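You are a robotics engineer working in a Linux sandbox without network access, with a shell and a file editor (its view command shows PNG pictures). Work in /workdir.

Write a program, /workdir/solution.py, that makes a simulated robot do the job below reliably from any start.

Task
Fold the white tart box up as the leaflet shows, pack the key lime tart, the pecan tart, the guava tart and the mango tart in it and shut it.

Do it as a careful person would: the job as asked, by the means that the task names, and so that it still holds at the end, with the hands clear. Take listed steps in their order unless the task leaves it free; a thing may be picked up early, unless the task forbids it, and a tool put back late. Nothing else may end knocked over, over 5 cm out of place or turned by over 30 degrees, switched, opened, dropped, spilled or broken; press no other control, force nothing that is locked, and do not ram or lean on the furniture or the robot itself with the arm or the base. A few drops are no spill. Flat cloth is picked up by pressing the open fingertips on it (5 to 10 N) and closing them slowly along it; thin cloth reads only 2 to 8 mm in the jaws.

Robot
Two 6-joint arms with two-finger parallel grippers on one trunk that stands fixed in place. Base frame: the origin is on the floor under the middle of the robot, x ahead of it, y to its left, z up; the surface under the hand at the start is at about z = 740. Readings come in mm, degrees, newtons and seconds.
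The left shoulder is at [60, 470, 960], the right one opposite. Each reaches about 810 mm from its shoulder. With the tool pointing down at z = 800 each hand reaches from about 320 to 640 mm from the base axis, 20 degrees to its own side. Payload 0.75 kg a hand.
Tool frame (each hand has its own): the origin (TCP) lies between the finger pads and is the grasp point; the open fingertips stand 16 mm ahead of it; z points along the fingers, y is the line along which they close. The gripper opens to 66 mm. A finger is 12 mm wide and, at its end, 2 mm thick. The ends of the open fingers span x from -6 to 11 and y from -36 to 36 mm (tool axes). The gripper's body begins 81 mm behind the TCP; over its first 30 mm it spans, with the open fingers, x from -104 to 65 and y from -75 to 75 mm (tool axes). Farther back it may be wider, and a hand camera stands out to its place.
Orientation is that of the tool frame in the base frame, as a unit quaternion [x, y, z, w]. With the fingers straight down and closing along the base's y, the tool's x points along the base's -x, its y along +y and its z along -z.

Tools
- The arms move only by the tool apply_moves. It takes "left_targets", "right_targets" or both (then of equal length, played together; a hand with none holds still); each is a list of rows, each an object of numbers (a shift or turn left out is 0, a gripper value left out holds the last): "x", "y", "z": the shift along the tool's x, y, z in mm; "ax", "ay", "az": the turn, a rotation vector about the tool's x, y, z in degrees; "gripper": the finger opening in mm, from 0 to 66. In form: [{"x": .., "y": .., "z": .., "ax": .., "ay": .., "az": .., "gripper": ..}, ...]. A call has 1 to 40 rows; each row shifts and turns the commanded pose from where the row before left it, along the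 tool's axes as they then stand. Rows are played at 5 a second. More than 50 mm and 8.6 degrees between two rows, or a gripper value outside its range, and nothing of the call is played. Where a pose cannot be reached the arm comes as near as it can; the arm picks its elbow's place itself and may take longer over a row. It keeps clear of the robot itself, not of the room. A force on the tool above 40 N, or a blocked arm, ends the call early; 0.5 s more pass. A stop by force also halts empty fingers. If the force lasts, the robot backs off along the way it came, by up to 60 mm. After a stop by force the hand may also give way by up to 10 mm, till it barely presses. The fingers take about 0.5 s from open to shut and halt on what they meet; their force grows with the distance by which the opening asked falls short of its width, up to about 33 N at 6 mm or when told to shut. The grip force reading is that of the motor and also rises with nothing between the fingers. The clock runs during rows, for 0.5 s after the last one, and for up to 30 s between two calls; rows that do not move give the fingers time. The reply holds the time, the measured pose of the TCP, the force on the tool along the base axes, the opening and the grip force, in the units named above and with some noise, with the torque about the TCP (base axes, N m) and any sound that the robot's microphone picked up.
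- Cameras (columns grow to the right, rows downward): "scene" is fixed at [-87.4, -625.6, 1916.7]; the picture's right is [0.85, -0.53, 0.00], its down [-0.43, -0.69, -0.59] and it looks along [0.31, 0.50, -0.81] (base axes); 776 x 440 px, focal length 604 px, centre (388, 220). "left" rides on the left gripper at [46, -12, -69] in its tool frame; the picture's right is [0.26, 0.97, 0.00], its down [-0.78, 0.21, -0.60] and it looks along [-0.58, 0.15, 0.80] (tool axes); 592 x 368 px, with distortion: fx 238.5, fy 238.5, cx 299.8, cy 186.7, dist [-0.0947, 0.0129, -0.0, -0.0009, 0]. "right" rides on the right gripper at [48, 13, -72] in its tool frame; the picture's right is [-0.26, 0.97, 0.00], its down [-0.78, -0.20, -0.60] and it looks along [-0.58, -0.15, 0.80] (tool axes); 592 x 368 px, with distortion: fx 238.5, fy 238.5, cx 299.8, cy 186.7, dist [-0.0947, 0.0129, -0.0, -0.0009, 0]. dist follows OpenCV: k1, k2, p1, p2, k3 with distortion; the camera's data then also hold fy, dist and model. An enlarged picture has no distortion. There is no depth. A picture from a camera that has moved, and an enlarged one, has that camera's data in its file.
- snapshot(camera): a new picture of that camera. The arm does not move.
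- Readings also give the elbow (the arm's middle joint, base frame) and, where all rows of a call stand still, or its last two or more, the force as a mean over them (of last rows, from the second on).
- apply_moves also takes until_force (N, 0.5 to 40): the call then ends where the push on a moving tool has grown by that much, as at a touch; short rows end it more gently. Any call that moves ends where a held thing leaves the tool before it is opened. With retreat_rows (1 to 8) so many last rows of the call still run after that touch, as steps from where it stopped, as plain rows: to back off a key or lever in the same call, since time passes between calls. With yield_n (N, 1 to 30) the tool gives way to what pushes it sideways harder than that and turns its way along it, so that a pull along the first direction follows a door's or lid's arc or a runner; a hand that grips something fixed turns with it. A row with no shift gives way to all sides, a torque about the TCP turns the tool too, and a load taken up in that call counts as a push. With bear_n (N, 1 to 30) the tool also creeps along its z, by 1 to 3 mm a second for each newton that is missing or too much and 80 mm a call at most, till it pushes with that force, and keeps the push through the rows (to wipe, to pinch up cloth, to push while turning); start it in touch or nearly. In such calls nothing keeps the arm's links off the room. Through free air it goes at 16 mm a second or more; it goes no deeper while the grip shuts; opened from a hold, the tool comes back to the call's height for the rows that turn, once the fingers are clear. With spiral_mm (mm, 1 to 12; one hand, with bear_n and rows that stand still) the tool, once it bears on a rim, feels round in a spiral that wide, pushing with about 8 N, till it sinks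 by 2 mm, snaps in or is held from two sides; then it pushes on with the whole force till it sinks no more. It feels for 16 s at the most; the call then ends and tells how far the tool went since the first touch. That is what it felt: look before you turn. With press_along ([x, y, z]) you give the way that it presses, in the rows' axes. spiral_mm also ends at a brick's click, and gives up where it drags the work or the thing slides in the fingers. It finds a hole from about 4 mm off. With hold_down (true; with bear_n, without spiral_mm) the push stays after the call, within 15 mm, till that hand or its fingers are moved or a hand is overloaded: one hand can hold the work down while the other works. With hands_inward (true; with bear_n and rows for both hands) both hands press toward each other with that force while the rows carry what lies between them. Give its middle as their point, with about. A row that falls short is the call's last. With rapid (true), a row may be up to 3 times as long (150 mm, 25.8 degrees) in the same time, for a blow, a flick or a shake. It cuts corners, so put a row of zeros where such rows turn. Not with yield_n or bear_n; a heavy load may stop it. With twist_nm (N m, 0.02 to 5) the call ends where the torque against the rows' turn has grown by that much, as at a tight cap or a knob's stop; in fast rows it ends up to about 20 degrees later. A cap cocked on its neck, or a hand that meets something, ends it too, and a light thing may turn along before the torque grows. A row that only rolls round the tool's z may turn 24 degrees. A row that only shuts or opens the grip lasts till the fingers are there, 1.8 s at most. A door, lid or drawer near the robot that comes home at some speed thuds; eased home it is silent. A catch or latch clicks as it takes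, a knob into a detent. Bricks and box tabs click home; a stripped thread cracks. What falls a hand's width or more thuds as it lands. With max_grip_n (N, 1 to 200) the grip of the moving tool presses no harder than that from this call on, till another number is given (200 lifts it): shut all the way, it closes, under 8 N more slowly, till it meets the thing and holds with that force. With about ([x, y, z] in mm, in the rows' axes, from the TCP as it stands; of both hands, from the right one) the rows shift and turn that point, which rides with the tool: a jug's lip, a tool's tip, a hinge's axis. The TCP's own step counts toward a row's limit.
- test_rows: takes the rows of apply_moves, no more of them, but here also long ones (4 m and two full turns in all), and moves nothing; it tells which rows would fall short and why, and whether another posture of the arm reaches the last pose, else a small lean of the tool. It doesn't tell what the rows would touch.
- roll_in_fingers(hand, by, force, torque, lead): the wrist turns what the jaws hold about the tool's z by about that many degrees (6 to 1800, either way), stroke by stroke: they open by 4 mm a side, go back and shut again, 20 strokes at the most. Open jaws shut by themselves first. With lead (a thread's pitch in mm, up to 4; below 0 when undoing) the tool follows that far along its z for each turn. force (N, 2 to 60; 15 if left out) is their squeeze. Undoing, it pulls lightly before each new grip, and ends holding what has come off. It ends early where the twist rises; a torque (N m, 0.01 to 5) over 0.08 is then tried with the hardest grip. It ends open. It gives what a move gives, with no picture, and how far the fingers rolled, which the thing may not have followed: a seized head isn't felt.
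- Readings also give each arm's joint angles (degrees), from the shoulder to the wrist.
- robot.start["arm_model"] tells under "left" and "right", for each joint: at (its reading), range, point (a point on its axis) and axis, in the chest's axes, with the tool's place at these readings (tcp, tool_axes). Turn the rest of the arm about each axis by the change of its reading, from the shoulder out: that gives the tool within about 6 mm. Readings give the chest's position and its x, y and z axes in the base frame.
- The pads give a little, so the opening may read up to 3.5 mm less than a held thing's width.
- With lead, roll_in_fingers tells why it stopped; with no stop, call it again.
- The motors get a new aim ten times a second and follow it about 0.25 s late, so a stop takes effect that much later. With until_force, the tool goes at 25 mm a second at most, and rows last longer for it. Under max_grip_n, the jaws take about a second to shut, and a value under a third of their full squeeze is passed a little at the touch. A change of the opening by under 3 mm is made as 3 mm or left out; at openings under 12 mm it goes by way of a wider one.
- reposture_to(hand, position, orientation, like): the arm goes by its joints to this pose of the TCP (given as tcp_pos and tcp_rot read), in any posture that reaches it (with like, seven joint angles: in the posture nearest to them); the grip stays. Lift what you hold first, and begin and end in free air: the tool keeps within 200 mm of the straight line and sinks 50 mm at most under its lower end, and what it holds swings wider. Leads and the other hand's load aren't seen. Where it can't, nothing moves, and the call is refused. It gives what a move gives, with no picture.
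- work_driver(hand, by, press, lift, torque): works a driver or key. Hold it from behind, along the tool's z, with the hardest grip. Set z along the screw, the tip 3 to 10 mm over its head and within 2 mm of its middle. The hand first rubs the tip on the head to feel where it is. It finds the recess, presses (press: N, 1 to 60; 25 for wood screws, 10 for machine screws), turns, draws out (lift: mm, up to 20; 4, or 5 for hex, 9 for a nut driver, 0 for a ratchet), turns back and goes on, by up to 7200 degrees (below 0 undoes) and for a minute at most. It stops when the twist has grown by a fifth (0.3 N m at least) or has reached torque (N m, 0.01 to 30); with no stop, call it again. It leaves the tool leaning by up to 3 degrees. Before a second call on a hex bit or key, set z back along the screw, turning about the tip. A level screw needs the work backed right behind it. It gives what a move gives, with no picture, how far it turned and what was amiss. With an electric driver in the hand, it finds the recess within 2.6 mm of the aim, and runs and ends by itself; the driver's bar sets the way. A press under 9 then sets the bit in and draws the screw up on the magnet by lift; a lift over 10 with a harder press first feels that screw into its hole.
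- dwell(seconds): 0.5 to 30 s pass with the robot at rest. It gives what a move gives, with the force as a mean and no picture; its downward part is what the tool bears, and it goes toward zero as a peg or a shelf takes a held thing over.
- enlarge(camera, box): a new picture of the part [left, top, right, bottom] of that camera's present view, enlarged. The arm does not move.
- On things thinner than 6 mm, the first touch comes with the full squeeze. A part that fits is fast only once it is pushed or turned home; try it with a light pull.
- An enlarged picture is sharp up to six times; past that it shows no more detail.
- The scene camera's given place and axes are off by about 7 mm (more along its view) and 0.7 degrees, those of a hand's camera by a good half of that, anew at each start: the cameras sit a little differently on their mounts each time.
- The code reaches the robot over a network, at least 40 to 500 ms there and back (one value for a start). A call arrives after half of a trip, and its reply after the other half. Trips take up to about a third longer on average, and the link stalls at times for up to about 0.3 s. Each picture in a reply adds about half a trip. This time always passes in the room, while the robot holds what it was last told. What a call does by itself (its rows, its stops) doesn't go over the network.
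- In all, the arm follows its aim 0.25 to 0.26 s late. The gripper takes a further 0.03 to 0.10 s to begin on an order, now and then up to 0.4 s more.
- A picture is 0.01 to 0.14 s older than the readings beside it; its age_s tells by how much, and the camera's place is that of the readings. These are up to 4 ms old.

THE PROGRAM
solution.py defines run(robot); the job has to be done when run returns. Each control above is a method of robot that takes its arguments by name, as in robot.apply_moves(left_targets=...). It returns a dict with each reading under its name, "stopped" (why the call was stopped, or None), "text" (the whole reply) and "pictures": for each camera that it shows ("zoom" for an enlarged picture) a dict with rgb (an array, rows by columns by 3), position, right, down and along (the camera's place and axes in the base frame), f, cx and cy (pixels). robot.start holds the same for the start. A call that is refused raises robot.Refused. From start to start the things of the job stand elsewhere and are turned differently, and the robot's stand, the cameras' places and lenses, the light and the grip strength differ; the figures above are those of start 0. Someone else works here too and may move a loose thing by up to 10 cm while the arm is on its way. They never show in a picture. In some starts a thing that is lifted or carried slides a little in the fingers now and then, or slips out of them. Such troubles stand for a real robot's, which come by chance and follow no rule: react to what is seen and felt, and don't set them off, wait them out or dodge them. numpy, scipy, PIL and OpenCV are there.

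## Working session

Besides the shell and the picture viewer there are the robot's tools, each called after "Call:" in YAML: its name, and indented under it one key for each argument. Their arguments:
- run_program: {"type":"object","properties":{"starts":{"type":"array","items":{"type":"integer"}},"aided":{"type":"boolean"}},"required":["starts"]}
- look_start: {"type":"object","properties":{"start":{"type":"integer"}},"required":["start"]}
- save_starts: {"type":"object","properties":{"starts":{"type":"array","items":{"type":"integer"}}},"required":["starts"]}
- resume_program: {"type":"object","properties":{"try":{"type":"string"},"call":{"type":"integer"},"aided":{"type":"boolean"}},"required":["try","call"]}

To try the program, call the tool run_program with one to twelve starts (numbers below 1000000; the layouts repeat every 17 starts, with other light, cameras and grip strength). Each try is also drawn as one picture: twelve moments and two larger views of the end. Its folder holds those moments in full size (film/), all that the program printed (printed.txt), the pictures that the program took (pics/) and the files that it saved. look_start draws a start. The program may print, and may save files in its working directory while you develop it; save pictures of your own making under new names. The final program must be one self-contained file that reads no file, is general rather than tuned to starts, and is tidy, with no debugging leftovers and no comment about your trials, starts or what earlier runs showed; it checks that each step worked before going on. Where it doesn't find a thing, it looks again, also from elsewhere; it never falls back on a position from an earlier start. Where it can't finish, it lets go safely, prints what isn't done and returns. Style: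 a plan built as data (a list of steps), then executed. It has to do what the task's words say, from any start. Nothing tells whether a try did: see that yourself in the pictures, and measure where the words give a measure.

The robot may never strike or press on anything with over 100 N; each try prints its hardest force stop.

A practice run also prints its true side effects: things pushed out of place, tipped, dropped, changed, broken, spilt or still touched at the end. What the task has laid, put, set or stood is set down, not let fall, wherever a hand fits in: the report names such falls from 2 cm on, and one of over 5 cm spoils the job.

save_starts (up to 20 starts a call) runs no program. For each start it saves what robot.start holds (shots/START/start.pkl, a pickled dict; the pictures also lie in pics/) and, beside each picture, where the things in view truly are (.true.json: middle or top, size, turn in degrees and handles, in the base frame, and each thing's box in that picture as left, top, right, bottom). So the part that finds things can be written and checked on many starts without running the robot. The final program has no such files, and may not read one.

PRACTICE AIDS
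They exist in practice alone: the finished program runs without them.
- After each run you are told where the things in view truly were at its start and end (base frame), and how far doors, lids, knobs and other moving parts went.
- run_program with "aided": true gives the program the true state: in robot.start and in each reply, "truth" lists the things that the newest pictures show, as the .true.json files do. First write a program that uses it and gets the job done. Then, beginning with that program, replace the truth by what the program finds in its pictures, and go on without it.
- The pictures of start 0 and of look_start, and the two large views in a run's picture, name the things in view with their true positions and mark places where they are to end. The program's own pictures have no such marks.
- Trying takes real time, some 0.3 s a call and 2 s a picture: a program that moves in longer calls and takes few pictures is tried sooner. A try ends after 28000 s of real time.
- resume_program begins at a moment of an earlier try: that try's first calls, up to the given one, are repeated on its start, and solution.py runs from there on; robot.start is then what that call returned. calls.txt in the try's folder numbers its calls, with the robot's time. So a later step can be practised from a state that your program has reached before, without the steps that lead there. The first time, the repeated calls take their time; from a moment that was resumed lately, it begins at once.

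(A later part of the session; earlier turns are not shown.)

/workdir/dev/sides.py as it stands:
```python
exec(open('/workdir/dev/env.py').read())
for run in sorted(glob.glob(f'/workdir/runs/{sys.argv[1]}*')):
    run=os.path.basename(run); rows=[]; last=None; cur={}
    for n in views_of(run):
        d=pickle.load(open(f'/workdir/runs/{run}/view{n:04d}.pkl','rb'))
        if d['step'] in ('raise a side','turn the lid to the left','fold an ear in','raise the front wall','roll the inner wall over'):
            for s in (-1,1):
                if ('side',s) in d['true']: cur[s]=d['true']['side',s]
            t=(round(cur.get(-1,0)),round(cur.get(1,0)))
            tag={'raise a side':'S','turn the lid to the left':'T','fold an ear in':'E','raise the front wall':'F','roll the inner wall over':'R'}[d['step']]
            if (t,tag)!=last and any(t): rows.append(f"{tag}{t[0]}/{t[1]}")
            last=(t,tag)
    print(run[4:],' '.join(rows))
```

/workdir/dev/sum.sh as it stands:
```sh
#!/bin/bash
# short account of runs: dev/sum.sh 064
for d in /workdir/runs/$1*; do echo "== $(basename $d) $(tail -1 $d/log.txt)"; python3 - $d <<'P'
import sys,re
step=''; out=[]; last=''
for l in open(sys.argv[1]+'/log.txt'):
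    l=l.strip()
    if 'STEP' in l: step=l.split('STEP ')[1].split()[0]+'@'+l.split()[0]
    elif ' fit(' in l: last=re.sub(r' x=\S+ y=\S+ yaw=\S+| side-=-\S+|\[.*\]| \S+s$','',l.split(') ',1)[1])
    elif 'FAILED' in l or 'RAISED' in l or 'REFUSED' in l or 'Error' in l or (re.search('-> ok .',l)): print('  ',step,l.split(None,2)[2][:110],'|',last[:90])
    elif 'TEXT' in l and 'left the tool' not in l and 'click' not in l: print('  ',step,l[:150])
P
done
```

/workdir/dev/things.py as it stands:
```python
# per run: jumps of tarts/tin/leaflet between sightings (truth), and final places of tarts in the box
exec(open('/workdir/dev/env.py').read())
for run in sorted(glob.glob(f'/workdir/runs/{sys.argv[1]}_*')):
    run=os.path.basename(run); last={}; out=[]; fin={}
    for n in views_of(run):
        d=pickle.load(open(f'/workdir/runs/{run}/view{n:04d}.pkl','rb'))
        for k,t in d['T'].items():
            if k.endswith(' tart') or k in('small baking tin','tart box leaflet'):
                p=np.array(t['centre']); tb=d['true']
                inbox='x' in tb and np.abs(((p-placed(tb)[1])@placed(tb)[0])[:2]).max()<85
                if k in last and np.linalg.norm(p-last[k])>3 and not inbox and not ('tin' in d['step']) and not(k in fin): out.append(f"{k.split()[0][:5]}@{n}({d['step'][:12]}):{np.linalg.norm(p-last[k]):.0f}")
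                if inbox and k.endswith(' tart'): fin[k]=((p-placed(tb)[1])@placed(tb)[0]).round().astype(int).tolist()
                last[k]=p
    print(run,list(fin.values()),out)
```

Call:
run_program:
  starts: [1001,7002,321,317,326,331,320,322,328,330]
  aided: true

```text
start 1001: the program ran to its end; ended at 1360 s after 625 calls; force stops 0; side effects: none; picture: runs/091_start1001/film.png
truly, at the start (base frame, mm): white tart box middle [333.0, 292.0, 741.0], turned -155.0 degrees; key lime tart middle [408.0, -203.0, 754.0], turned 126.0 degrees; white tart box inside top [333.0, 290.0, 743.0], turned -155.0 degrees; pecan tart middle [360.0, -136.0, 754.0], turned 151.0 degrees; guava tart middle [342.0, -251.0, 754.0], turned 176.0 degrees; mango tart middle [294.0, -184.0, 754.0], turned -159.0 degrees; white tart box right back ear middle [270.0, 145.0, 741.0], turned to 0.0 degrees (shut 90.0, open 0.0); white tart box right lid wing middle [325.0, 52.0, 741.0], turned to 0.0 degrees (shut 90.0, open 0.0); white tart box back wall middle [378.0, 194.0, 741.0], turned to -0.0 degrees (shut 90.0, open 0.0); white tart box lid middle [421.0, 100.0, 741.0], turned to 0.0 degrees (shut 90.0, open 0.0); white tart box right side middle [225.0, 243.0, 741.0], turned to 0.0 degrees (shut 90.0, open 0.0); small baking tin middle [351.0, -193.0, 744.0], turned 126.0 degrees; white tart box lid flap middle [462.0, 11.0, 741.0], turned to 0.0 degrees (shut 90.0, open 0.0); white tart box left lid wing middle [520.0, 142.0, 741.0], turned to 0.0 degrees (shut 90.0, open 0.0); white tart box left back ear middle [485.0, 244.0, 741.0], turned to 0.0 degrees (shut 90.0, open 0.0); white tart box left side middle [440.0, 341.0, 741.0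], turned to 0.0 degrees (shut 90.0, open 0.0)
truly, at the end (base frame, mm): white tart box inside top [371.0, 48.0, 743.0], turned -11.0 degrees; small baking tin middle [352.0, -196.0, 744.0], turned 126.0 degrees; tart box leaflet middle [626.0, 359.0, 873.0], turned -73.0 degrees; white tart box back wall middle [386.0, 128.0, 768.0], turned to 87.6 degrees (shut 90.0, open 0.0); white tart box lid middle [372.0, 54.0, 795.0], turned to 92.2 degrees (shut 90.0, open 0.0); white tart box left lid wing middle [288.0, 67.0, 774.0], turned to 94.5 degrees (shut 90.0, open 0.0); white tart box left side middle [281.0, 64.0, 768.0], turned to 89.9 degrees (shut 90.0, open 0.0); white tart box wall top middle [356.0, -30.0, 794.0], turned to 93.9 degrees (shut 90.0, open 0.0)
truly, parts that move: white tart box right back ear turns from 90 (shut) to 0 (open) degrees: 0 at the start, -71.1 to 153.5 on the way, 89.5 at the end; white tart box right lid wing turns from 90 (shut) to 0 (open) degrees: 0 at the start, 0 to 158 on the way, 89.9 at the end; white tart box back wall turns from 90 (shut) to 0 (open) degrees: -0 at the start, -1.4 to 90.5 on the way, 87.6 at the end; white tart box lid turns from 90 (shut) to 0 (open) degrees: 0 at the start, -0.5 to 92.3 on the way, 92.2 at the end; white tart box right side turns from 90 (shut) to 0 (open) degrees: 0 at the start, 0 to 160.1 on the way, 89.9 at the end; white tart box lid flap turns from 90 (shut) to 0 (open) degrees: 0 at the start, -17.7 to 96.2 on the way, 87.5 at the end; white tart box left lid wing turns from 90 (shut) to 0 (open) degrees: 0 at the start, 0 to 163.2 on the way, 94.5 at the end; white tart box left back ear turns from 90 (shut) to 0 (open) degrees: 0 at the start, -74 to 152.4 on the way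, 89.5 at the end
fold the flap in: the box seems to have moved
ended at step 31, call 625, 1360s, real 1768s, cpu 127s, 247 MB

start 7002: the program ran to its end; ended at 1478 s after 605 calls; force stops 0; side effects: none; picture: runs/091_start7002/film.png
truly, at the start (base frame, mm): white tart box middle [333.0, 292.0, 741.0], turned -155.0 degrees; key lime tart middle [408.0, -203.0, 754.0], turned 126.0 degrees; white tart box inside top [333.0, 290.0, 743.0], turned -155.0 degrees; pecan tart middle [360.0, -136.0, 754.0], turned 151.0 degrees; guava tart middle [342.0, -251.0, 754.0], turned 176.0 degrees; mango tart middle [294.0, -184.0, 754.0], turned -159.0 degrees; small baking tin middle [351.0, -193.0, 744.0], turned 126.0 degrees; white tart box right back ear middle [270.0, 145.0, 741.0], turned to 0.0 degrees (shut 90.0, open 0.0); white tart box right lid wing middle [325.0, 52.0, 741.0], turned to 0.0 degrees (shut 90.0, open 0.0); white tart box back wall middle [378.0, 194.0, 741.0], turned to -0.0 degrees (shut 90.0, open 0.0); white tart box lid middle [421.0, 100.0, 741.0], turned to 0.0 degrees (shut 90.0, open 0.0); white tart box lid flap middle [462.0, 11.0, 741.0], turned to 0.0 degrees (shut 90.0, open 0.0); white tart box right side middle [225.0, 243.0, 741.0], turned to 0.0 degrees (shut 90.0, open 0.0); white tart box left lid wing middle [520.0, 142.0, 741.0], turned to 0.0 degrees (shut 90.0, open 0.0); white tart box left back ear middle [485.0, 244.0, 741.0], turned to 0.0 degrees (shut 90.0, open 0.0); white tart box left side middle [440.0, 341.0, 741.0], turned to 0.0 degrees (shut 90.0, open 0.0)
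truly, at the end (base frame, mm): white tart box inside top [348.0, 33.0, 743.0], turned -11.0 degrees; small baking tin middle [355.0, -193.0, 744.0], turned 126.0 degrees; tart box leaflet middle [626.0, 359.0, 873.0], turned -73.0 degrees; white tart box back wall middle [364.0, 113.0, 768.0], turned to 87.6 degrees (shut 90.0, open 0.0); white tart box wall top middle [332.0, -45.0, 794.0], turned to 92.9 degrees (shut 90.0, open 0.0); white tart box lid middle [349.0, 39.0, 795.0], turned to 91.9 degrees (shut 90.0, open 0.0); white tart box left lid wing middle [263.0, 52.0, 775.0], turned to 89.8 degrees (shut 90.0, open 0.0); white tart box front wall middle [331.0, -49.0, 768.0], turned to 89.5 degrees (shut 90.0, open 0.0); white tart box left side middle [257.0, 50.0, 768.0], turned to 90.0 degrees (shut 90.0, open 0.0); white tart box lid flap middle [333.0, -37.0, 774.0], turned to 87.8 degrees (shut 90.0, open 0.0); white tart box inner wall middle [332.0, -42.0, 768.0], turned to 86.3 degrees (shut 90.0, open 0.0)
truly, parts that move: white tart box right back ear turns from 90 (shut) to 0 (open) degrees: 0 at the start, -71.3 to 154.2 on the way, 89.5 at the end; white tart box right lid wing turns from 90 (shut) to 0 (open) degrees: 0 at the start, 0 to 172 on the way, 95.9 at the end; white tart box back wall turns from 90 (shut) to 0 (open) degrees: -0 at the start, -1.4 to 90.5 on the way, 87.6 at the end; white tart box lid turns from 90 (shut) to 0 (open) degrees: 0 at the start, -8.2 to 91.9 on the way, 91.9 at the end; white tart box lid flap turns from 90 (shut) to 0 (open) degrees: 0 at the start, -18.2 to 95.1 on the way, 87.8 at the end; white tart box right side turns from 90 (shut) to 0 (open) degrees: 0 at the start, 0 to 160 on the way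, 90 at the end; white tart box left lid wing turns from 90 (shut) to 0 (open) degrees: 0 at the start, 0 to 172 on the way, 89.8 at the end; white tart box left back ear turns from 90 (shut) to 0 (open) degrees: 0 at the start, -72.5 to 152.7 on the way, 89.5 at the end
ended at step 31, call 605, 1478s, real 1814s, cpu 120s, 247 MB

start 321: the program ran to its end; ended at 1302 s after 598 calls; force stops 0; side effects: none; picture: runs/091_start321/film.png
truly, at the start (base frame, mm): white tart box middle [333.0, 292.0, 741.0], turned -155.0 degrees; key lime tart middle [408.0, -203.0, 754.0], turned 126.0 degrees; white tart box inside top [333.0, 290.0, 743.0], turned -155.0 degrees; pecan tart middle [360.0, -136.0, 754.0], turned 151.0 degrees; guava tart middle [342.0, -251.0, 754.0], turned 176.0 degrees; mango tart middle [294.0, -184.0, 754.0], turned -159.0 degrees; white tart box right lid wing middle [325.0, 52.0, 741.0], turned to 0.0 degrees (shut 90.0, open 0.0); white tart box right back ear middle [270.0, 145.0, 741.0], turned to 0.0 degrees (shut 90.0, open 0.0); white tart box lid middle [421.0, 100.0, 741.0], turned to 0.0 degrees (shut 90.0, open 0.0); white tart box back wall middle [378.0, 194.0, 741.0], turned to -0.0 degrees (shut 90.0, open 0.0); small baking tin middle [351.0, -193.0, 744.0], turned 126.0 degrees; white tart box lid flap middle [462.0, 11.0, 741.0], turned to 0.0 degrees (shut 90.0, open 0.0); white tart box right side middle [225.0, 243.0, 741.0], turned to 0.0 degrees (shut 90.0, open 0.0); white tart box left lid wing middle [520.0, 142.0, 741.0], turned to 0.0 degrees (shut 90.0, open 0.0); white tart box left back ear middle [485.0, 244.0, 741.0], turned to 0.0 degrees (shut 90.0, open 0.0); white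 tart box left side middle [440.0, 341.0, 741.0], turned to 0.0 degrees (shut 90.0, open 0.0)
truly, at the end (base frame, mm): white tart box inside top [351.0, 37.0, 743.0], turned -10.0 degrees; small baking tin middle [355.0, -193.0, 744.0], turned 125.0 degrees; tart box leaflet middle [626.0, 359.0, 873.0], turned -73.0 degrees; white tart box back wall middle [366.0, 117.0, 768.0], turned to 87.6 degrees (shut 90.0, open 0.0); white tart box wall top middle [337.0, -41.0, 794.0], turned to 93.9 degrees (shut 90.0, open 0.0); white tart box lid middle [352.0, 43.0, 795.0], turned to 92.1 degrees (shut 90.0, open 0.0); white tart box left lid wing middle [268.0, 55.0, 774.0], turned to 95.6 degrees (shut 90.0, open 0.0); white tart box front wall middle [336.0, -45.0, 768.0], turned to 89.5 degrees (shut 90.0, open 0.0); white tart box left side middle [261.0, 52.0, 768.0], turned to 89.9 degrees (shut 90.0, open 0.0); white tart box inner wall middle [337.0, -38.0, 768.0], turned to 85.3 degrees (shut 90.0, open 0.0); white tart box lid flap middle [338.0, -33.0, 773.0], turned to 87.5 degrees (shut 90.0, open 0.0)
truly, parts that move: white tart box right lid wing turns from 90 (shut) to 0 (open) degrees: 0 at the start, 0 to 159.1 on the way, 91.3 at the end; white tart box right back ear turns from 90 (shut) to 0 (open) degrees: 0 at the start, -69.5 to 154.9 on the way, 89.5 at the end; white tart box lid turns from 90 (shut) to 0 (open) degrees: 0 at the start, -4.9 to 92.1 on the way, 92.1 at the end; white tart box back wall turns from 90 (shut) to 0 (open) degrees: -0 at the start, -0.6 to 90.5 on the way, 87.6 at the end; white tart box lid flap turns from 90 (shut) to 0 (open) degrees: 0 at the start, -19.4 to 97.1 on the way, 87.5 at the end; white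 tart box right side turns from 90 (shut) to 0 (open) degrees: 0 at the start, 0 to 159.6 on the way, 89.9 at the end; white tart box left lid wing turns from 90 (shut) to 0 (open) degrees: 0 at the start, 0 to 162.5 on the way, 95.6 at the end; white tart box left back ear turns from 90 (shut) to 0 (open) degrees: 0 at the start, -71.9 to 153 on the way, 89.5 at the end
ended at step 31, call 598, 1302s, real 1711s, cpu 121s, 245 MB

start 317: the program ran to its end; ended at 1471 s after 581 calls; force stops 0; side effects: none; picture: runs/091_start317/film.png
truly, at the start (base frame, mm): white tart box middle [301.0, 155.0, 741.0], turned -10.0 degrees; key lime tart middle [408.0, -141.0, 754.0], turned -62.0 degrees; white tart box inside top [302.0, 157.0, 743.0], turned -10.0 degrees; pecan tart middle [447.0, -213.0, 754.0], turned -37.0 degrees; guava tart middle [481.0, -102.0, 754.0], turned -12.0 degrees; mango tart middle [519.0, -175.0, 754.0], turned 13.0 degrees; white tart box front wall middle [282.0, 49.0, 741.0], turned to -0.0 degrees (shut 90.0, open 0.0); small baking tin middle [464.0, -158.0, 744.0], turned -62.0 degrees; white tart box wall top middle [276.0, 19.0, 741.0], turned to -0.0 degrees (shut 90.0, open 0.0); white tart box inner wall middle [271.0, -10.0, 741.0], turned to -0.0 degrees (shut 90.0, open 0.0); white tart box left front ear middle [166.0, 71.0, 741.0], turned to -0.0 degrees (shut 90.0, open 0.0); white tart box left side middle [185.0, 176.0, 741.0], turned to 0.0 degrees (shut 90.0, open 0.0); white tart box right front ear middle [398.0, 28.0, 741.0], turned to -0.0 degrees (shut 90.0, open 0.0); white tart box right side middle [417.0, 134.0, 741.0], turned to 0.0 degrees (shut 90.0, open 0.0); white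 tart box back wall middle [321.0, 262.0, 741.0], turned to -0.0 degrees (shut 90.0, open 0.0); white tart box left back ear middle [204.0, 282.0, 741.0], turned to 0.0 degrees (shut 90.0, open 0.0)
truly, at the end (base frame, mm): white tart box inside top [350.0, 38.0, 743.0], turned -10.0 degrees; white tart box back wall middle [364.0, 118.0, 768.0], turned to 87.6 degrees (shut 90.0, open 0.0); tart box leaflet middle [611.0, 198.0, 873.0], turned -101.0 degrees; small baking tin middle [465.0, -159.0, 744.0], turned -62.0 degrees; white tart box wall top middle [336.0, -41.0, 794.0], turned to 93.9 degrees (shut 90.0, open 0.0); white tart box lid middle [351.0, 44.0, 794.0], turned to 92.5 degrees (shut 90.0, open 0.0); white tart box left lid wing middle [266.0, 55.0, 774.0], turned to 94.6 degrees (shut 90.0, open 0.0); white tart box front wall middle [335.0, -44.0, 768.0], turned to 89.5 degrees (shut 90.0, open 0.0); white tart box left side middle [259.0, 53.0, 768.0], turned to 90.0 degrees (shut 90.0, open 0.0); white tart box inner wall middle [337.0, -37.0, 768.0], turned to 85.3 degrees (shut 90.0, open 0.0); white tart box lid flap middle [337.0, -33.0, 772.0], turned to 87.2 degrees (shut 90.0, open 0.0)
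truly, parts that move: white tart box front wall turns from 90 (shut) to 0 (open) degrees: -0 at the start, -2.6 to 90.5 on the way, 89.5 at the end; white tart box wall top turns from 90 (shut) to 0 (open) degrees: -0 at the start, -0.1 to 98.3 on the way, 93.9 at the end; white tart box inner wall turns from 90 (shut) to 0 (open) degrees: -0 at the start, -0 to 110.4 on the way, 85.3 at the end; white tart box left front ear turns from 90 (shut) to 0 (open) degrees: -0 at the start, -72.7 to 154 on the way, 89.6 at the end; white tart box left side turns from 90 (shut) to 0 (open) degrees: 0 at the start, 0 to 159.2 on the way, 90 at the end; white tart box right front ear turns from 90 (shut) to 0 (open) degrees: -0 at the start, -73.7 to 147 on the way, 89.6 at the end; white tart box right side turns from 90 (shut) to 0 (open) degrees: 0 at the start, 0 to 159.6 on the way, 90 at the end; white tart box back wall turns from 90 (shut) to 0 (open) degrees: -0 at the start, -1.3 to 90.5 on the way, 87.6 at the end
ended at step 31, call 581, 1471s, real 1813s, cpu 114s, 248 MB

start 326: the program ran to its end; ended at 1254 s after 504 calls; force stops 0; side effects: none; picture: runs/091_start326/film.png
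truly, at the start (base frame, mm): white tart box middle [311.0, 51.0, 741.0], turned 20.0 degrees; key lime tart middle [386.0, -344.0, 754.0], turned 90.0 degrees; white tart box inside top [311.0, 53.0, 743.0], turned 20.0 degrees; pecan tart middle [385.0, -262.0, 754.0], turned 115.0 degrees; guava tart middle [304.0, -344.0, 754.0], turned 140.0 degrees; mango tart middle [303.0, -262.0, 754.0], turned 165.0 degrees; white tart box front wall middle [349.0, -50.0, 741.0], turned to -0.0 degrees (shut 90.0, open 0.0); white tart box wall top middle [359.0, -78.0, 741.0], turned to -0.0 degrees (shut 90.0, open 0.0); white tart box left front ear middle [238.0, -90.0, 741.0], turned to -0.0 degrees (shut 90.0, open 0.0); white tart box left side middle [200.0, 10.0, 741.0], turned to 0.0 degrees (shut 90.0, open 0.0); white tart box inner wall middle [369.0, -106.0, 741.0], turned to -0.0 degrees (shut 90.0, open 0.0); white tart box right front ear middle [459.0, -9.0, 741.0], turned to -0.0 degrees (shut 90.0, open 0.0); white tart box right side middle [422.0, 92.0, 741.0], turned to 0.0 degrees (shut 90.0, open 0.0); white tart box back wall middle [274.0, 153.0, 741.0], turned to -0.0 degrees (shut 90.0, open 0.0); white tart box left back ear middle [163.0, 111.0, 741.0], turned to 0.0 degrees (shut 90.0, open 0.0); small baking tin middle [345.0, -303.0, 744.0], turned 90.0 degrees
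truly, at the end (base frame, mm): white tart box inside top [349.0, 10.0, 743.0], turned -9.0 degrees; small baking tin middle [344.0, -303.0, 744.0], turned 90.0 degrees; white tart box back wall middle [362.0, 90.0, 768.0], turned to 87.6 degrees (shut 90.0, open 0.0); white tart box wall top middle [336.0, -69.0, 794.0], turned to 94.0 degrees (shut 90.0, open 0.0); white tart box front wall middle [335.0, -73.0, 768.0], turned to 89.5 degrees (shut 90.0, open 0.0); white tart box inner wall middle [337.0, -66.0, 768.0], turned to 85.2 degrees (shut 90.0, open 0.0); white tart box lid flap middle [337.0, -61.0, 773.0], turned to 87.4 degrees (shut 90.0, open 0.0); white tart box lid middle [350.0, 15.0, 795.0], turned to 92.3 degrees (shut 90.0, open 0.0)
truly, parts that move: white tart box front wall turns from 90 (shut) to 0 (open) degrees: -0 at the start, -1.1 to 90.5 on the way, 89.5 at the end; white tart box wall top turns from 90 (shut) to 0 (open) degrees: -0 at the start, -0.1 to 98.1 on the way, 94 at the end; white tart box left front ear turns from 90 (shut) to 0 (open) degrees: -0 at the start, -73.9 to 151.8 on the way, 89.6 at the end; white tart box left side turns from 90 (shut) to 0 (open) degrees: 0 at the start, 0 to 159.6 on the way, 90 at the end; white tart box inner wall turns from 90 (shut) to 0 (open) degrees: -0 at the start, -0 to 110.5 on the way, 85.2 at the end; white tart box right front ear turns from 90 (shut) to 0 (open) degrees: -0 at the start, -73.3 to 150.6 on the way, 89.6 at the end; white tart box right side turns from 90 (shut) to 0 (open) degrees: 0 at the start, 0 to 159.4 on the way, 90 at the end; white tart box back wall turns from 90 (shut) to 0 (open) degrees: -0 at the start, -1 to 90.5 on the way, 87.6 at the end
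ended at step 31, call 504, 1254s, real 1549s, cpu 96s, 247 MB

start 331: the program ran to its end; ended at 1347 s after 530 calls; force stops 0; side effects: none; picture: runs/091_start331/film.png
truly, at the start (base frame, mm): white tart box middle [410.0, 144.0, 741.0], turned -167.0 degrees; key lime tart middle [540.0, -378.0, 754.0], turned 82.0 degrees; white tart box inside top [410.0, 142.0, 743.0], turned -167.0 degrees; pecan tart middle [552.0, -297.0, 754.0], turned 107.0 degrees; guava tart middle [459.0, -366.0, 754.0], turned 132.0 degrees; mango tart middle [471.0, -285.0, 754.0], turned 157.0 degrees; white tart box right back ear middle [319.0, 12.0, 741.0], turned to 0.0 degrees (shut 90.0, open 0.0); white tart box back wall middle [434.0, 38.0, 741.0], turned to -0.0 degrees (shut 90.0, open 0.0); white tart box right side middle [295.0, 117.0, 741.0], turned to 0.0 degrees (shut 90.0, open 0.0); white tart box right lid wing middle [354.0, -90.0, 741.0], turned to 0.0 degrees (shut 90.0, open 0.0); white tart box lid middle [458.0, -62.0, 741.0], turned to 0.0 degrees (shut 90.0, open 0.0); small baking tin middle [505.0, -332.0, 744.0], turned 82.0 degrees; white tart box left back ear middle [549.0, 66.0, 741.0], turned to 0.0 degrees (shut 90.0, open 0.0); white tart box right front ear middle [270.0, 221.0, 741.0], turned to -0.0 degrees (shut 90.0, open 0.0); white tart box left lid wing middle [563.0, -41.0, 741.0], turned to 0.0 degrees (shut 90.0, open 0.0); white tart box lid flap middle [481.0, -158.0, 741.0], turned to 0.0 degrees (shut 90.0, open 0.0)
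truly, at the end (base frame, mm): white tart box inside top [348.0, 11.0, 743.0], turned -11.0 degrees; small baking tin middle [505.0, -332.0, 744.0], turned 82.0 degrees; white tart box wall top middle [333.0, -68.0, 794.0], turned to 94.0 degrees (shut 90.0, open 0.0); white tart box back wall middle [363.0, 90.0, 768.0], turned to 87.6 degrees (shut 90.0, open 0.0); white tart box front wall middle [332.0, -72.0, 768.0], turned to 89.5 degrees (shut 90.0, open 0.0); white tart box lid flap middle [335.0, -60.0, 773.0], turned to 87.5 degrees (shut 90.0, open 0.0); white tart box inner wall middle [334.0, -65.0, 768.0], turned to 85.2 degrees (shut 90.0, open 0.0); white tart box lid middle [349.0, 16.0, 795.0], turned to 92.1 degrees (shut 90.0, open 0.0)
truly, parts that move: white tart box right back ear turns from 90 (shut) to 0 (open) degrees: 0 at the start, -70.9 to 152.4 on the way, 89.5 at the end; white tart box back wall turns from 90 (shut) to 0 (open) degrees: -0 at the start, -1.4 to 90.5 on the way, 87.6 at the end; white tart box right side turns from 90 (shut) to 0 (open) degrees: 0 at the start, 0 to 160.1 on the way, 89.9 at the end; white tart box right lid wing turns from 90 (shut) to 0 (open) degrees: 0 at the start, 0 to 163.1 on the way, 96.3 at the end; white tart box lid turns from 90 (shut) to 0 (open) degrees: 0 at the start, -6.3 to 92.1 on the way, 92.1 at the end; white tart box left back ear turns from 90 (shut) to 0 (open) degrees: 0 at the start, -73.2 to 153.4 on the way, 89.5 at the end; white tart box right front ear turns from 90 (shut) to 0 (open) degrees: -0 at the start, -75.4 to 148.7 on the way, 89.6 at the end; white tart box left lid wing turns from 90 (shut) to 0 (open) degrees: 0 at the start, 0 to 162.9 on the way, 96.3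 at the end
ended at step 31, call 530, 1346s, real 1654s, cpu 103s, 247 MB

start 320: the program ran to its end; ended at 1271 s after 598 calls; force stops 0; side effects: none; picture: runs/091_start320/film.png
truly, at the start (base frame, mm): white tart box middle [502.0, 264.0, 741.0], turned 3.0 degrees; key lime tart middle [340.0, 20.0, 754.0], turned -111.0 degrees; white tart box inside top [502.0, 266.0, 743.0], turned 3.0 degrees; pecan tart middle [310.0, -57.0, 754.0], turned -86.0 degrees; guava tart middle [416.0, -10.0, 754.0], turned -61.0 degrees; mango tart middle [387.0, -86.0, 754.0], turned -36.0 degrees; small baking tin middle [363.0, -33.0, 744.0], turned -111.0 degrees; white tart box back wall middle [496.0, 372.0, 741.0], turned to -0.0 degrees (shut 90.0, open 0.0); white tart box left back ear middle [379.0, 365.0, 741.0], turned to 0.0 degrees (shut 90.0, open 0.0); white tart box lid middle [491.0, 475.0, 741.0], turned to 0.0 degrees (shut 90.0, open 0.0); white tart box left lid wing middle [383.0, 472.0, 741.0], turned to 0.0 degrees (shut 90.0, open 0.0); white tart box left side middle [384.0, 257.0, 741.0], turned to 0.0 degrees (shut 90.0, open 0.0); white tart box right back ear middle [614.0, 378.0, 741.0], turned to 0.0 degrees (shut 90.0, open 0.0); white tart box right lid wing middle [598.0, 484.0, 741.0], turned to 0.0 degrees (shut 90.0, open 0.0); white tart box lid flap middle [485.0, 573.0, 741.0], turned to 0.0 degrees (shut 90.0, open 0.0); white tart box right side middle [620.0, 271.0, 741.0], turned to 0.0 degrees (shut 90.0, open 0.0)
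truly, at the end (base frame, mm): white tart box back wall middle [399.0, 248.0, 768.0], turned to 87.5 degrees (shut 90.0, open 0.0); white tart box lid middle [385.0, 174.0, 798.0], turned to 90.2 degrees (shut 90.0, open 0.0); white tart box left lid wing middle [301.0, 186.0, 777.0], turned to 95.6 degrees (shut 90.0, open 0.0); white tart box left side middle [294.0, 184.0, 768.0], turned to 89.9 degrees (shut 90.0, open 0.0); white tart box wall top middle [369.0, 90.0, 794.0], turned to 92.9 degrees (shut 90.0, open 0.0); white tart box right side middle [474.0, 150.0, 768.0], turned to 89.9 degrees (shut 90.0, open 0.0); white tart box lid flap middle [371.0, 98.0, 778.0], turned to 89.1 degrees (shut 90.0, open 0.0); white tart box front wall middle [368.0, 86.0, 768.0], turned to 89.5 degrees (shut 90.0, open 0.0)
truly, parts that move: white tart box back wall turns from 90 (shut) to 0 (open) degrees: -0 at the start, -1.2 to 90.5 on the way, 87.5 at the end; white tart box left back ear turns from 90 (shut) to 0 (open) degrees: 0 at the start, -75.5 to 153.1 on the way, 89.5 at the end; white tart box lid turns from 90 (shut) to 0 (open) degrees: 0 at the start, -2.4 to 90.2 on the way, 90.2 at the end; white tart box left lid wing turns from 90 (shut) to 0 (open) degrees: 0 at the start, 0 to 161.3 on the way, 95.6 at the end; white tart box left side turns from 90 (shut) to 0 (open) degrees: 0 at the start, 0 to 160.1 on the way, 89.9 at the end; white tart box right back ear turns from 90 (shut) to 0 (open) degrees: 0 at the start, -70.8 to 154.1 on the way, 89.5 at the end; white tart box right lid wing turns from 90 (shut) to 0 (open) degrees: 0 at the start, -0.1 to 163.3 on the way, 96.5 at the end; white tart box lid flap turns from 90 (shut) to 0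 (open) degrees: 0 at the start, -19.3 to 97 on the way, 89.1 at the end
ended at step 31, call 598, 1271s, real 1610s, cpu 110s, 245 MB

start 322: the program ran to its end; ended at 1308 s after 600 calls; force stops 0; side effects: none; picture: runs/091_start322/film.png
truly, at the start (base frame, mm): white tart box middle [417.0, 365.0, 741.0], turned 17.0 degrees; key lime tart middle [372.0, -65.0, 754.0], turned -61.0 degrees; white tart box inside top [416.0, 367.0, 743.0], turned 17.0 degrees; pecan tart middle [411.0, -137.0, 754.0], turned -36.0 degrees; guava tart middle [444.0, -26.0, 754.0], turned -11.0 degrees; mango tart middle [483.0, -98.0, 754.0], turned 14.0 degrees; small baking tin middle [427.0, -82.0, 744.0], turned -61.0 degrees; white tart box left front ear middle [335.0, 228.0, 741.0], turned to -0.0 degrees (shut 90.0, open 0.0); white tart box front wall middle [448.0, 262.0, 741.0], turned to -0.0 degrees (shut 90.0, open 0.0); white tart box wall top middle [457.0, 233.0, 741.0], turned to -0.0 degrees (shut 90.0, open 0.0); white tart box left side middle [303.0, 331.0, 741.0], turned to 0.0 degrees (shut 90.0, open 0.0); white tart box inner wall middle [465.0, 205.0, 741.0], turned to -0.0 degrees (shut 90.0, open 0.0); white tart box left back ear middle [272.0, 434.0, 741.0], turned to 0.0 degrees (shut 90.0, open 0.0); white tart box right front ear middle [561.0, 297.0, 741.0], turned to -0.0 degrees (shut 90.0, open 0.0); white tart box back wall middle [385.0, 469.0, 741.0], turned to -0.0 degrees (shut 90.0, open 0.0); white tart box right side middle [530.0, 400.0, 741.0], turned to 0.0 degrees (shut 90.0, open 0.0)
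truly, at the end (base frame, mm): white tart box back wall middle [386.0, 230.0, 768.0], turned to 87.6 degrees (shut 90.0, open 0.0); white tart box lid middle [372.0, 156.0, 795.0], turned to 92.3 degrees (shut 90.0, open 0.0); white tart box left lid wing middle [286.0, 169.0, 774.0], turned to 90.7 degrees (shut 90.0, open 0.0); white tart box left side middle [281.0, 166.0, 768.0], turned to 90.0 degrees (shut 90.0, open 0.0); white tart box right side middle [461.0, 132.0, 768.0], turned to 90.0 degrees (shut 90.0, open 0.0); white tart box wall top middle [356.0, 72.0, 794.0], turned to 94.0 degrees (shut 90.0, open 0.0); white tart box inner wall middle [357.0, 76.0, 768.0], turned to 85.2 degrees (shut 90.0, open 0.0); white tart box front wall middle [356.0, 69.0, 768.0], turned to 89.5 degrees (shut 90.0, open 0.0); small baking tin middle [427.0, -83.0, 744.0], turned -62.0 degrees
truly, parts that move: white tart box left front ear turns from 90 (shut) to 0 (open) degrees: -0 at the start, -73.5 to 152.7 on the way, 89.6 at the end; white tart box front wall turns from 90 (shut) to 0 (open) degrees: -0 at the start, -2.5 to 90.5 on the way, 89.5 at the end; white tart box wall top turns from 90 (shut) to 0 (open) degrees: -0 at the start, -0.1 to 97.8 on the way, 94 at the end; white tart box left side turns from 90 (shut) to 0 (open) degrees: 0 at the start, 0 to 159.5 on the way, 90 at the end; white tart box inner wall turns from 90 (shut) to 0 (open) degrees: -0 at the start, -0 to 110.2 on the way, 85.2 at the end; white tart box left back ear turns from 90 (shut) to 0 (open) degrees: 0 at the start, -73.5 to 152.8 on the way, 89.5 at the end; white tart box right front ear turns from 90 (shut) to 0 (open) degrees: -0 at the start, -73.2 to 147.9 on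 the way, 89.6 at the end; white tart box back wall turns from 90 (shut) to 0 (open) degrees: -0 at the start, -1.4 to 90.5 on the way, 87.6 at the end
ended at step 31, call 600, 1308s, real 1642s, cpu 113s, 247 MB

start 328: the program ran to its end; ended at 1322 s after 561 calls; force stops 0; side effects: none; picture: runs/091_start328/film.png
truly, at the start (base frame, mm): white tart box middle [361.0, 247.0, 741.0], turned 9.0 degrees; key lime tart middle [376.0, -49.0, 754.0], turned -137.0 degrees; white tart box inside top [361.0, 249.0, 743.0], turned 9.0 degrees; pecan tart middle [316.0, -105.0, 754.0], turned -112.0 degrees; guava tart middle [432.0, -109.0, 754.0], turned -87.0 degrees; mango tart middle [372.0, -165.0, 754.0], turned -62.0 degrees; small baking tin middle [374.0, -107.0, 744.0], turned -137.0 degrees; white tart box right side middle [478.0, 265.0, 741.0], turned to 0.0 degrees (shut 90.0, open 0.0); white tart box front wall middle [378.0, 140.0, 741.0], turned to -0.0 degrees (shut 90.0, open 0.0); white tart box back wall middle [345.0, 354.0, 741.0], turned to -0.0 degrees (shut 90.0, open 0.0); white tart box wall top middle [382.0, 111.0, 741.0], turned to -0.0 degrees (shut 90.0, open 0.0); white tart box right front ear middle [494.0, 159.0, 741.0], turned to -0.0 degrees (shut 90.0, open 0.0); white tart box left side middle [245.0, 230.0, 741.0], turned to 0.0 degrees (shut 90.0, open 0.0); white tart box right back ear middle [462.0, 371.0, 741.0], turned to 0.0 degrees (shut 90.0, open 0.0); white tart box inner wall middle [386.0, 82.0, 741.0], turned to -0.0 degrees (shut 90.0, open 0.0); white tart box left front ear middle [261.0, 123.0, 741.0], turned to -0.0 degrees (shut 90.0, open 0.0)
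truly, at the end (base frame, mm): white tart box back wall middle [380.0, 201.0, 768.0], turned to 87.6 degrees (shut 90.0, open 0.0); white tart box lid middle [368.0, 126.0, 794.0], turned to 92.6 degrees (shut 90.0, open 0.0); white tart box left lid wing middle [283.0, 137.0, 774.0], turned to 93.3 degrees (shut 90.0, open 0.0); white tart box left side middle [276.0, 134.0, 768.0], turned to 89.8 degrees (shut 90.0, open 0.0); white tart box right side middle [457.0, 104.0, 768.0], turned to 89.9 degrees (shut 90.0, open 0.0); small baking tin middle [376.0, -107.0, 744.0], turned -138.0 degrees; white tart box wall top middle [354.0, 41.0, 794.0], turned to 94.0 degrees (shut 90.0, open 0.0); white tart box lid flap middle [355.0, 50.0, 772.0], turned to 87.1 degrees (shut 90.0, open 0.0); tart box leaflet middle [689.0, 258.0, 873.0], turned -86.0 degrees; white tart box inner wall middle [355.0, 45.0, 768.0], turned to 85.2 degrees (shut 90.0, open 0.0); white tart box front wall middle [353.0, 38.0, 768.0], turned to 89.5 degrees (shut 90.0, open 0.0)
truly, parts that move: white tart box right side turns from 90 (shut) to 0 (open) degrees: 0 at the start, 0 to 159.8 on the way, 89.9 at the end; white tart box front wall turns from 90 (shut) to 0 (open) degrees: -0 at the start, -1.4 to 90.5 on the way, 89.5 at the end; white tart box back wall turns from 90 (shut) to 0 (open) degrees: -0 at the start, -0.8 to 90.5 on the way, 87.6 at the end; white tart box wall top turns from 90 (shut) to 0 (open) degrees: -0 at the start, -0.1 to 97.7 on the way, 94 at the end; white tart box right front ear turns from 90 (shut) to 0 (open) degrees: -0 at the start, -74.7 to 150 on the way, 89.6 at the end; white tart box left side turns from 90 (shut) to 0 (open) degrees: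 0 at the start, 0 to 159.8 on the way, 89.8 at the end; white tart box right back ear turns from 90 (shut) to 0 (open) degrees: 0 at the start, -70.7 to 153.4 on the way, 89.5 at the end; white tart box inner wall turns from 90 (shut) to 0 (open) degrees: -0 at the start, -0 to 111.3 on the way, 85.2 at the end
ended at step 31, call 561, 1322s, real 1664s, cpu 111s, 247 MB

start 330: the program ran to its end; ended at 1328 s after 595 calls; force stops 0; side effects: none; picture: runs/091_start330/film.png
truly, at the start (base frame, mm): white tart box middle [312.0, 229.0, 741.0], turned 13.0 degrees; key lime tart middle [439.0, -184.0, 754.0], turned 96.0 degrees; white tart box inside top [312.0, 231.0, 743.0], turned 13.0 degrees; pecan tart middle [431.0, -103.0, 754.0], turned 121.0 degrees; guava tart middle [358.0, -193.0, 754.0], turned 146.0 degrees; mango tart middle [349.0, -111.0, 754.0], turned 171.0 degrees; small baking tin middle [394.0, -148.0, 744.0], turned 96.0 degrees; white tart box inner wall middle [348.0, 66.0, 741.0], turned to -0.0 degrees (shut 90.0, open 0.0); white tart box front wall middle [336.0, 123.0, 741.0], turned to -0.0 degrees (shut 90.0, open 0.0); white tart box wall top middle [342.0, 94.0, 741.0], turned to -0.0 degrees (shut 90.0, open 0.0); white tart box left front ear middle [220.0, 98.0, 741.0], turned to -0.0 degrees (shut 90.0, open 0.0); white tart box right front ear middle [451.0, 150.0, 741.0], turned to -0.0 degrees (shut 90.0, open 0.0); white tart box left side middle [197.0, 203.0, 741.0], turned to 0.0 degrees (shut 90.0, open 0.0); white tart box right side middle [427.0, 255.0, 741.0], turned to 0.0 degrees (shut 90.0, open 0.0); white tart box back wall middle [288.0, 335.0, 741.0], turned to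 -0.0 degrees (shut 90.0, open 0.0); white tart box left back ear middle [173.0, 308.0, 741.0], turned to 0.0 degrees (shut 90.0, open 0.0)
truly, at the end (base frame, mm): white tart box inside top [357.0, 61.0, 743.0], turned -10.0 degrees; white tart box back wall middle [372.0, 141.0, 768.0], turned to 87.7 degrees (shut 90.0, open 0.0); small baking tin middle [397.0, -148.0, 744.0], turned 96.0 degrees; white tart box lid middle [358.0, 66.0, 794.0], turned to 92.8 degrees (shut 90.0, open 0.0); white tart box left lid wing middle [273.0, 79.0, 773.0], turned to 94.0 degrees (shut 90.0, open 0.0); white tart box left side middle [267.0, 76.0, 768.0], turned to 89.8 degrees (shut 90.0, open 0.0); tart box leaflet middle [717.0, 356.0, 873.0], turned -87.0 degrees; white tart box wall top middle [343.0, -18.0, 794.0], turned to 93.9 degrees (shut 90.0, open 0.0)
truly, parts that move: white tart box inner wall turns from 90 (shut) to 0 (open) degrees: -0 at the start, -0 to 111.5 on the way, 85.3 at the end; white tart box front wall turns from 90 (shut) to 0 (open) degrees: -0 at the start, -1.7 to 90.5 on the way, 89.5 at the end; white tart box wall top turns from 90 (shut) to 0 (open) degrees: -0 at the start, -0.1 to 97.8 on the way, 93.9 at the end; white tart box left front ear turns from 90 (shut) to 0 (open) degrees: -0 at the start, -68.4 to 152.6 on the way, 89.6 at the end; white tart box right front ear turns from 90 (shut) to 0 (open) degrees: -0 at the start, -73.4 to 150.3 on the way, 89.6 at the end; white tart box left side turns from 90 (shut) to 0 (open) degrees: 0 at the start, 0 to 157.9 on the way, 89.8 at the end; white tart box right side turns from 90 (shut) to 0 (open) degrees: 0 at the start, 0 to 159.4 on the way, 89.9 at the end; white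 tart box back wall turns from 90 (shut) to 0 (open) degrees: -0 at the start, -0.5 to 90.5 on the way, 87.7 at the end
ended at step 31, call 595, 1328s, real 1659s, cpu 116s, 247 MB
```

```bash
cd /workdir; dev/sum.sh 091 | cut -c1-220; python3 dev/sides.py 091; grep -h "refine leaflet" runs/091*/log.txt | cut -c1-120
```

```text
== 091_start1001 #625 t=1360 END 31
   23@#480 -> FAILED the box seems to have moved | 0.76/244  err flap=+5.1
== 091_start317 #581 t=1471 END 31
== 091_start320 #598 t=1271 END 31
== 091_start321 #598 t=1302 END 31
== 091_start322 #600 t=1308 END 31
== 091_start326 #504 t=1254 END 31
   6@#31 #39 t=118 TEXT ["left hand out of reach, approached as far as the arm can: row 21 (row 21: the arm would meet the robot's body; short by 7.0 mm and 2.
   6@#31 #40 t=119 TEXT ["left hand out of reach, approached as far as the arm can: row 1 (row 1: the arm would meet the robot's body; short by 16.0 mm and 6.0
== 091_start328 #561 t=1322 END 31
== 091_start330 #595 t=1328 END 31
   28@#532 -> FAILED | 0.84/199 lid=85.2  err rim=-2.6 inner=+4.2 lid=-7.1 flap=+2.6 side+=+5.3
== 091_start331 #530 t=1346 END 31
== 091_start7002 #605 t=1478 END 31
start1001 S92/0 T92/0 S89/0 S89/92 E89/92 E89/90 E90/90 E90/89 E90/90 F90/90 F90/89 R90/89 R90/90
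start317 S0/93 S0/89 S92/89 E92/89 E89/89 E90/89 E89/89 E90/89 E90/90 E90/88 F90/88 R90/88 R90/90 R89/90 R90/90
start320 S0/92 S0/90 S92/90 E92/90 E90/90 E89/90 E90/90 F90/90 R90/90
start321 S92/0 T92/0 S90/0 S89/92 E89/92 E89/89 E90/89 E91/89 E91/90 E91/88 E91/90 F91/90 R91/90 R90/90
start322 S0/92 S0/89 S92/89 E92/89 E90/89 E90/90 E90/88 F90/88 F90/90 F90/89 R90/89 R90/90
start326 S0/92 S0/89 S93/89 E93/89 E90/89 E90/90 F90/90 R90/90
start328 S0/92 S0/90 S93/90 E93/90 E90/90 E90/89 F90/89 F90/90 R90/90 R90/89 R90/90
start330 S0/92 S0/89 S91/89 E91/89 E90/89 E91/89 E89/89 E89/90 F89/90 F89/89 R89/89 R89/90
start331 S92/0 T92/0 S90/0 S90/93 E90/93 E90/90 F90/90 R90/90
start7002 S92/0 T92/0 S89/0 S89/92 E89/92 E89/89 E87/89 E87/91 E87/90 E87/89 F87/89 F87/88 R87/88 R90/88 R90/90
#1 t=0   refine leaflet None 0.98/141 [539.1 329.1  17.4] moved [ 3.1 -2.9 -0.6] 
#28 t=69   refine leaflet left 0.36/62 [541.8 331.4  16.9] moved [ 2.7  2.3 -0.6] 
#1 t=0   refine leaflet None 1.00/144 [512.9 212.5 -12.2] moved [ 0.9  0.5 -0.2] 
#29 t=82   refine leaflet left 0.93/141 [520.7 214.8 -12.1] moved [ 2.8 -2.7  0.1] 
#1 t=0   refine leaflet None 0.75/108 [683.  338.7  -6.3] moved [-9.  -5.3 -0.3] 
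#29 t=83   refine leaflet left 1.00/257 [678.2 332.6  -6.5] moved [ 0.3 -1.1 -0.2] 
#1 t=0   refine leaflet None 0.99/143 [554.  349.4  17.3] moved [-6.   5.4 -0.7] 
#28 t=69   refine leaflet left 0.85/141 [542.3 329.   16.9] moved [-1.7 -0.5 -0.4] 
#1 t=0   refine leaflet None 0.97/139 [649.4 241.6  -3. ] moved [-6.6  5.6 -0. ] 
#29 t=82   refine leaflet left 0.98/200 [658.4 240.6  -3. ] moved [-1.  -0.9  0. ] 
#1 t=0   refine leaflet None 0.87/116 [565.5  41.6 -12.3] moved [17.5  9.6  2.7] 
#28 t=76   refine leaflet left 0.99/199 [557.7  42.8 -11. ] moved [-2.8  1.2 -0.7] 
#1 t=0   refine leaflet None 1.00/144 [603.2 241.8   4.7] moved [ 31.2 -18.2  -1.3] 
#28 t=88   refine leaflet left 1.00/183 [599.1 251.7   4.1] moved [ 1.  -0.  -0.6] 
#1 t=0   refine leaflet None 1.00/144 [633.6 349.8   3.1] moved [1.6 5.8 0.1] 
#28 t=69   refine leaflet left 0.90/198 [628.1 356.9   3.6] moved [-0.5 -2.9  0.5] 
#1 t=0   refine leaflet None 0.79/114 [656.   22.4  -3.7] moved [ 0.   2.4 -0.7] 
#29 t=93   refine leaflet left 0.73/142 [672.3  32.5  -2.3] moved [ 1.3  0.1 -0.6] 
#1 t=0   refine leaflet None 0.91/126 [532.9 337.1  17.4] moved [20.9 -6.9 -0.6] 
#28 t=84   refine leaflet left 0.77/135 [541.2 331.   17. ] moved [-1.7 -1.1 -0.3] 
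```

```bash
cd /workdir; ls; ls src dev; wc -l src/*; cat dev/mk.sh; python3 dev/things.py 091
```

```text
__pycache__
dev
pics
runs
shots
solution.py
src
start0
dev:
cal.py
cal2.py
cal3.py
cal4.py
check.py
chk.py
core.py
devrig.py
env.py
exp.py
fing.py
fitj.py
fitj2.py
fitk.py
hand.py
last.sh
layouts.pkl
lib0.py
log.py
mk.sh
mock.py
mont.py
plot.py
rect.py
sides.py
steps.py
sum.sh
things.py
vision.py
wrap.py

src:
a_kin.py
b_vision.py
c_scripts.py
d_work.py
e_plan.py
  431 src/a_kin.py
  455 src/b_vision.py
  418 src/c_scripts.py
  317 src/d_work.py
  480 src/e_plan.py
 2101 total
#!/bin/bash
# usage: mk.sh "python lines appended"   (no argument: the clean solution)
cd /workdir
if [ $# -eq 0 ]; then cat src/*.py > solution.py; else (cat src/*.py dev/wrap.py; echo "$1") > solution.py; fi
python3 -m py_compile solution.py && python3 -c "import runpy; runpy.run_path('solution.py')" && echo built
091_start1001 [[-35, 32, 13], [33, 33, 13], [-37, -30, 13], [33, -34, 13]] ['key@520(pack the key):332', 'pecan@537(pack the pec):199', 'guava@554(pack the gua):288', 'mango@571(pack the man):180', 'small@571(pack the man):3']
091_start317 [[-35, 33, 13], [34, 35, 13], [-35, -31, 13], [35, -30, 13]] ['key@474(pack the key):156', 'pecan@491(pack the pec):161', 'guava@508(pack the gua):218', 'mango@525(pack the man):203']
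091_start320 [[-42, 41, 13], [39, 36, 13], [-36, -46, 13], [33, -42, 13]] ['key@490(pack the key):93', 'pecan@508(pack the pec):152', 'guava@525(pack the gua):134', 'mango@542(pack the man):150']
091_start321 [[-36, 31, 13], [33, 35, 13], [-36, -29, 13], [34, -31, 13]] ['key@491(pack the key):334', 'pecan@508(pack the pec):201', 'guava@527(pack the gua):290', 'mango@544(pack the man):184']
091_start322 [[-42, 38, 13], [36, 41, 13], [-38, -39, 13], [33, -37, 13]] ['key@479(pack the key):133', 'pecan@498(pack the pec):148', 'guava@516(pack the gua):188', 'mango@533(pack the man):181']
091_start326 [[-35, 31, 13], [33, 30, 13], [-35, -28, 13], [33, -28, 13]] ['key@421(pack the key):266', 'pecan@438(pack the pec):166', 'guava@455(pack the gua):250', 'mango@472(pack the man):176']
091_start328 [[-39, 35, 13], [34, 31, 13], [-38, -37, 13], [35, -36, 13]] ['key@456(pack the key):131', 'pecan@473(pack the pec):91', 'guava@490(pack the gua):190', 'mango@507(pack the man):151']
091_start330 [[-38, 38, 13], [38, 34, 13], [-37, -34, 13], [36, -34, 13]] ['key@474(pack the key):216', 'pecan@491(pack the pec):111', 'guava@508(pack the gua):172', 'mango@525(pack the man):85']
091_start331 [[-35, 32, 13], [33, 31, 13], [-34, -29, 13], [33, -31, 13]] ['key@447(pack the key):376', 'pecan@464(pack the pec):272', 'guava@481(pack the gua):319', 'mango@498(pack the man):211']
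091_start7002 [[-35, 35, 13], [35, 32, 13], [-35, -32, 13], [34, -30, 13]] ['key@494(pack the key):334', 'pecan@513(pack the pec):202', 'guava@532(pack the gua):295', 'mango@550(pack the man):184']
```

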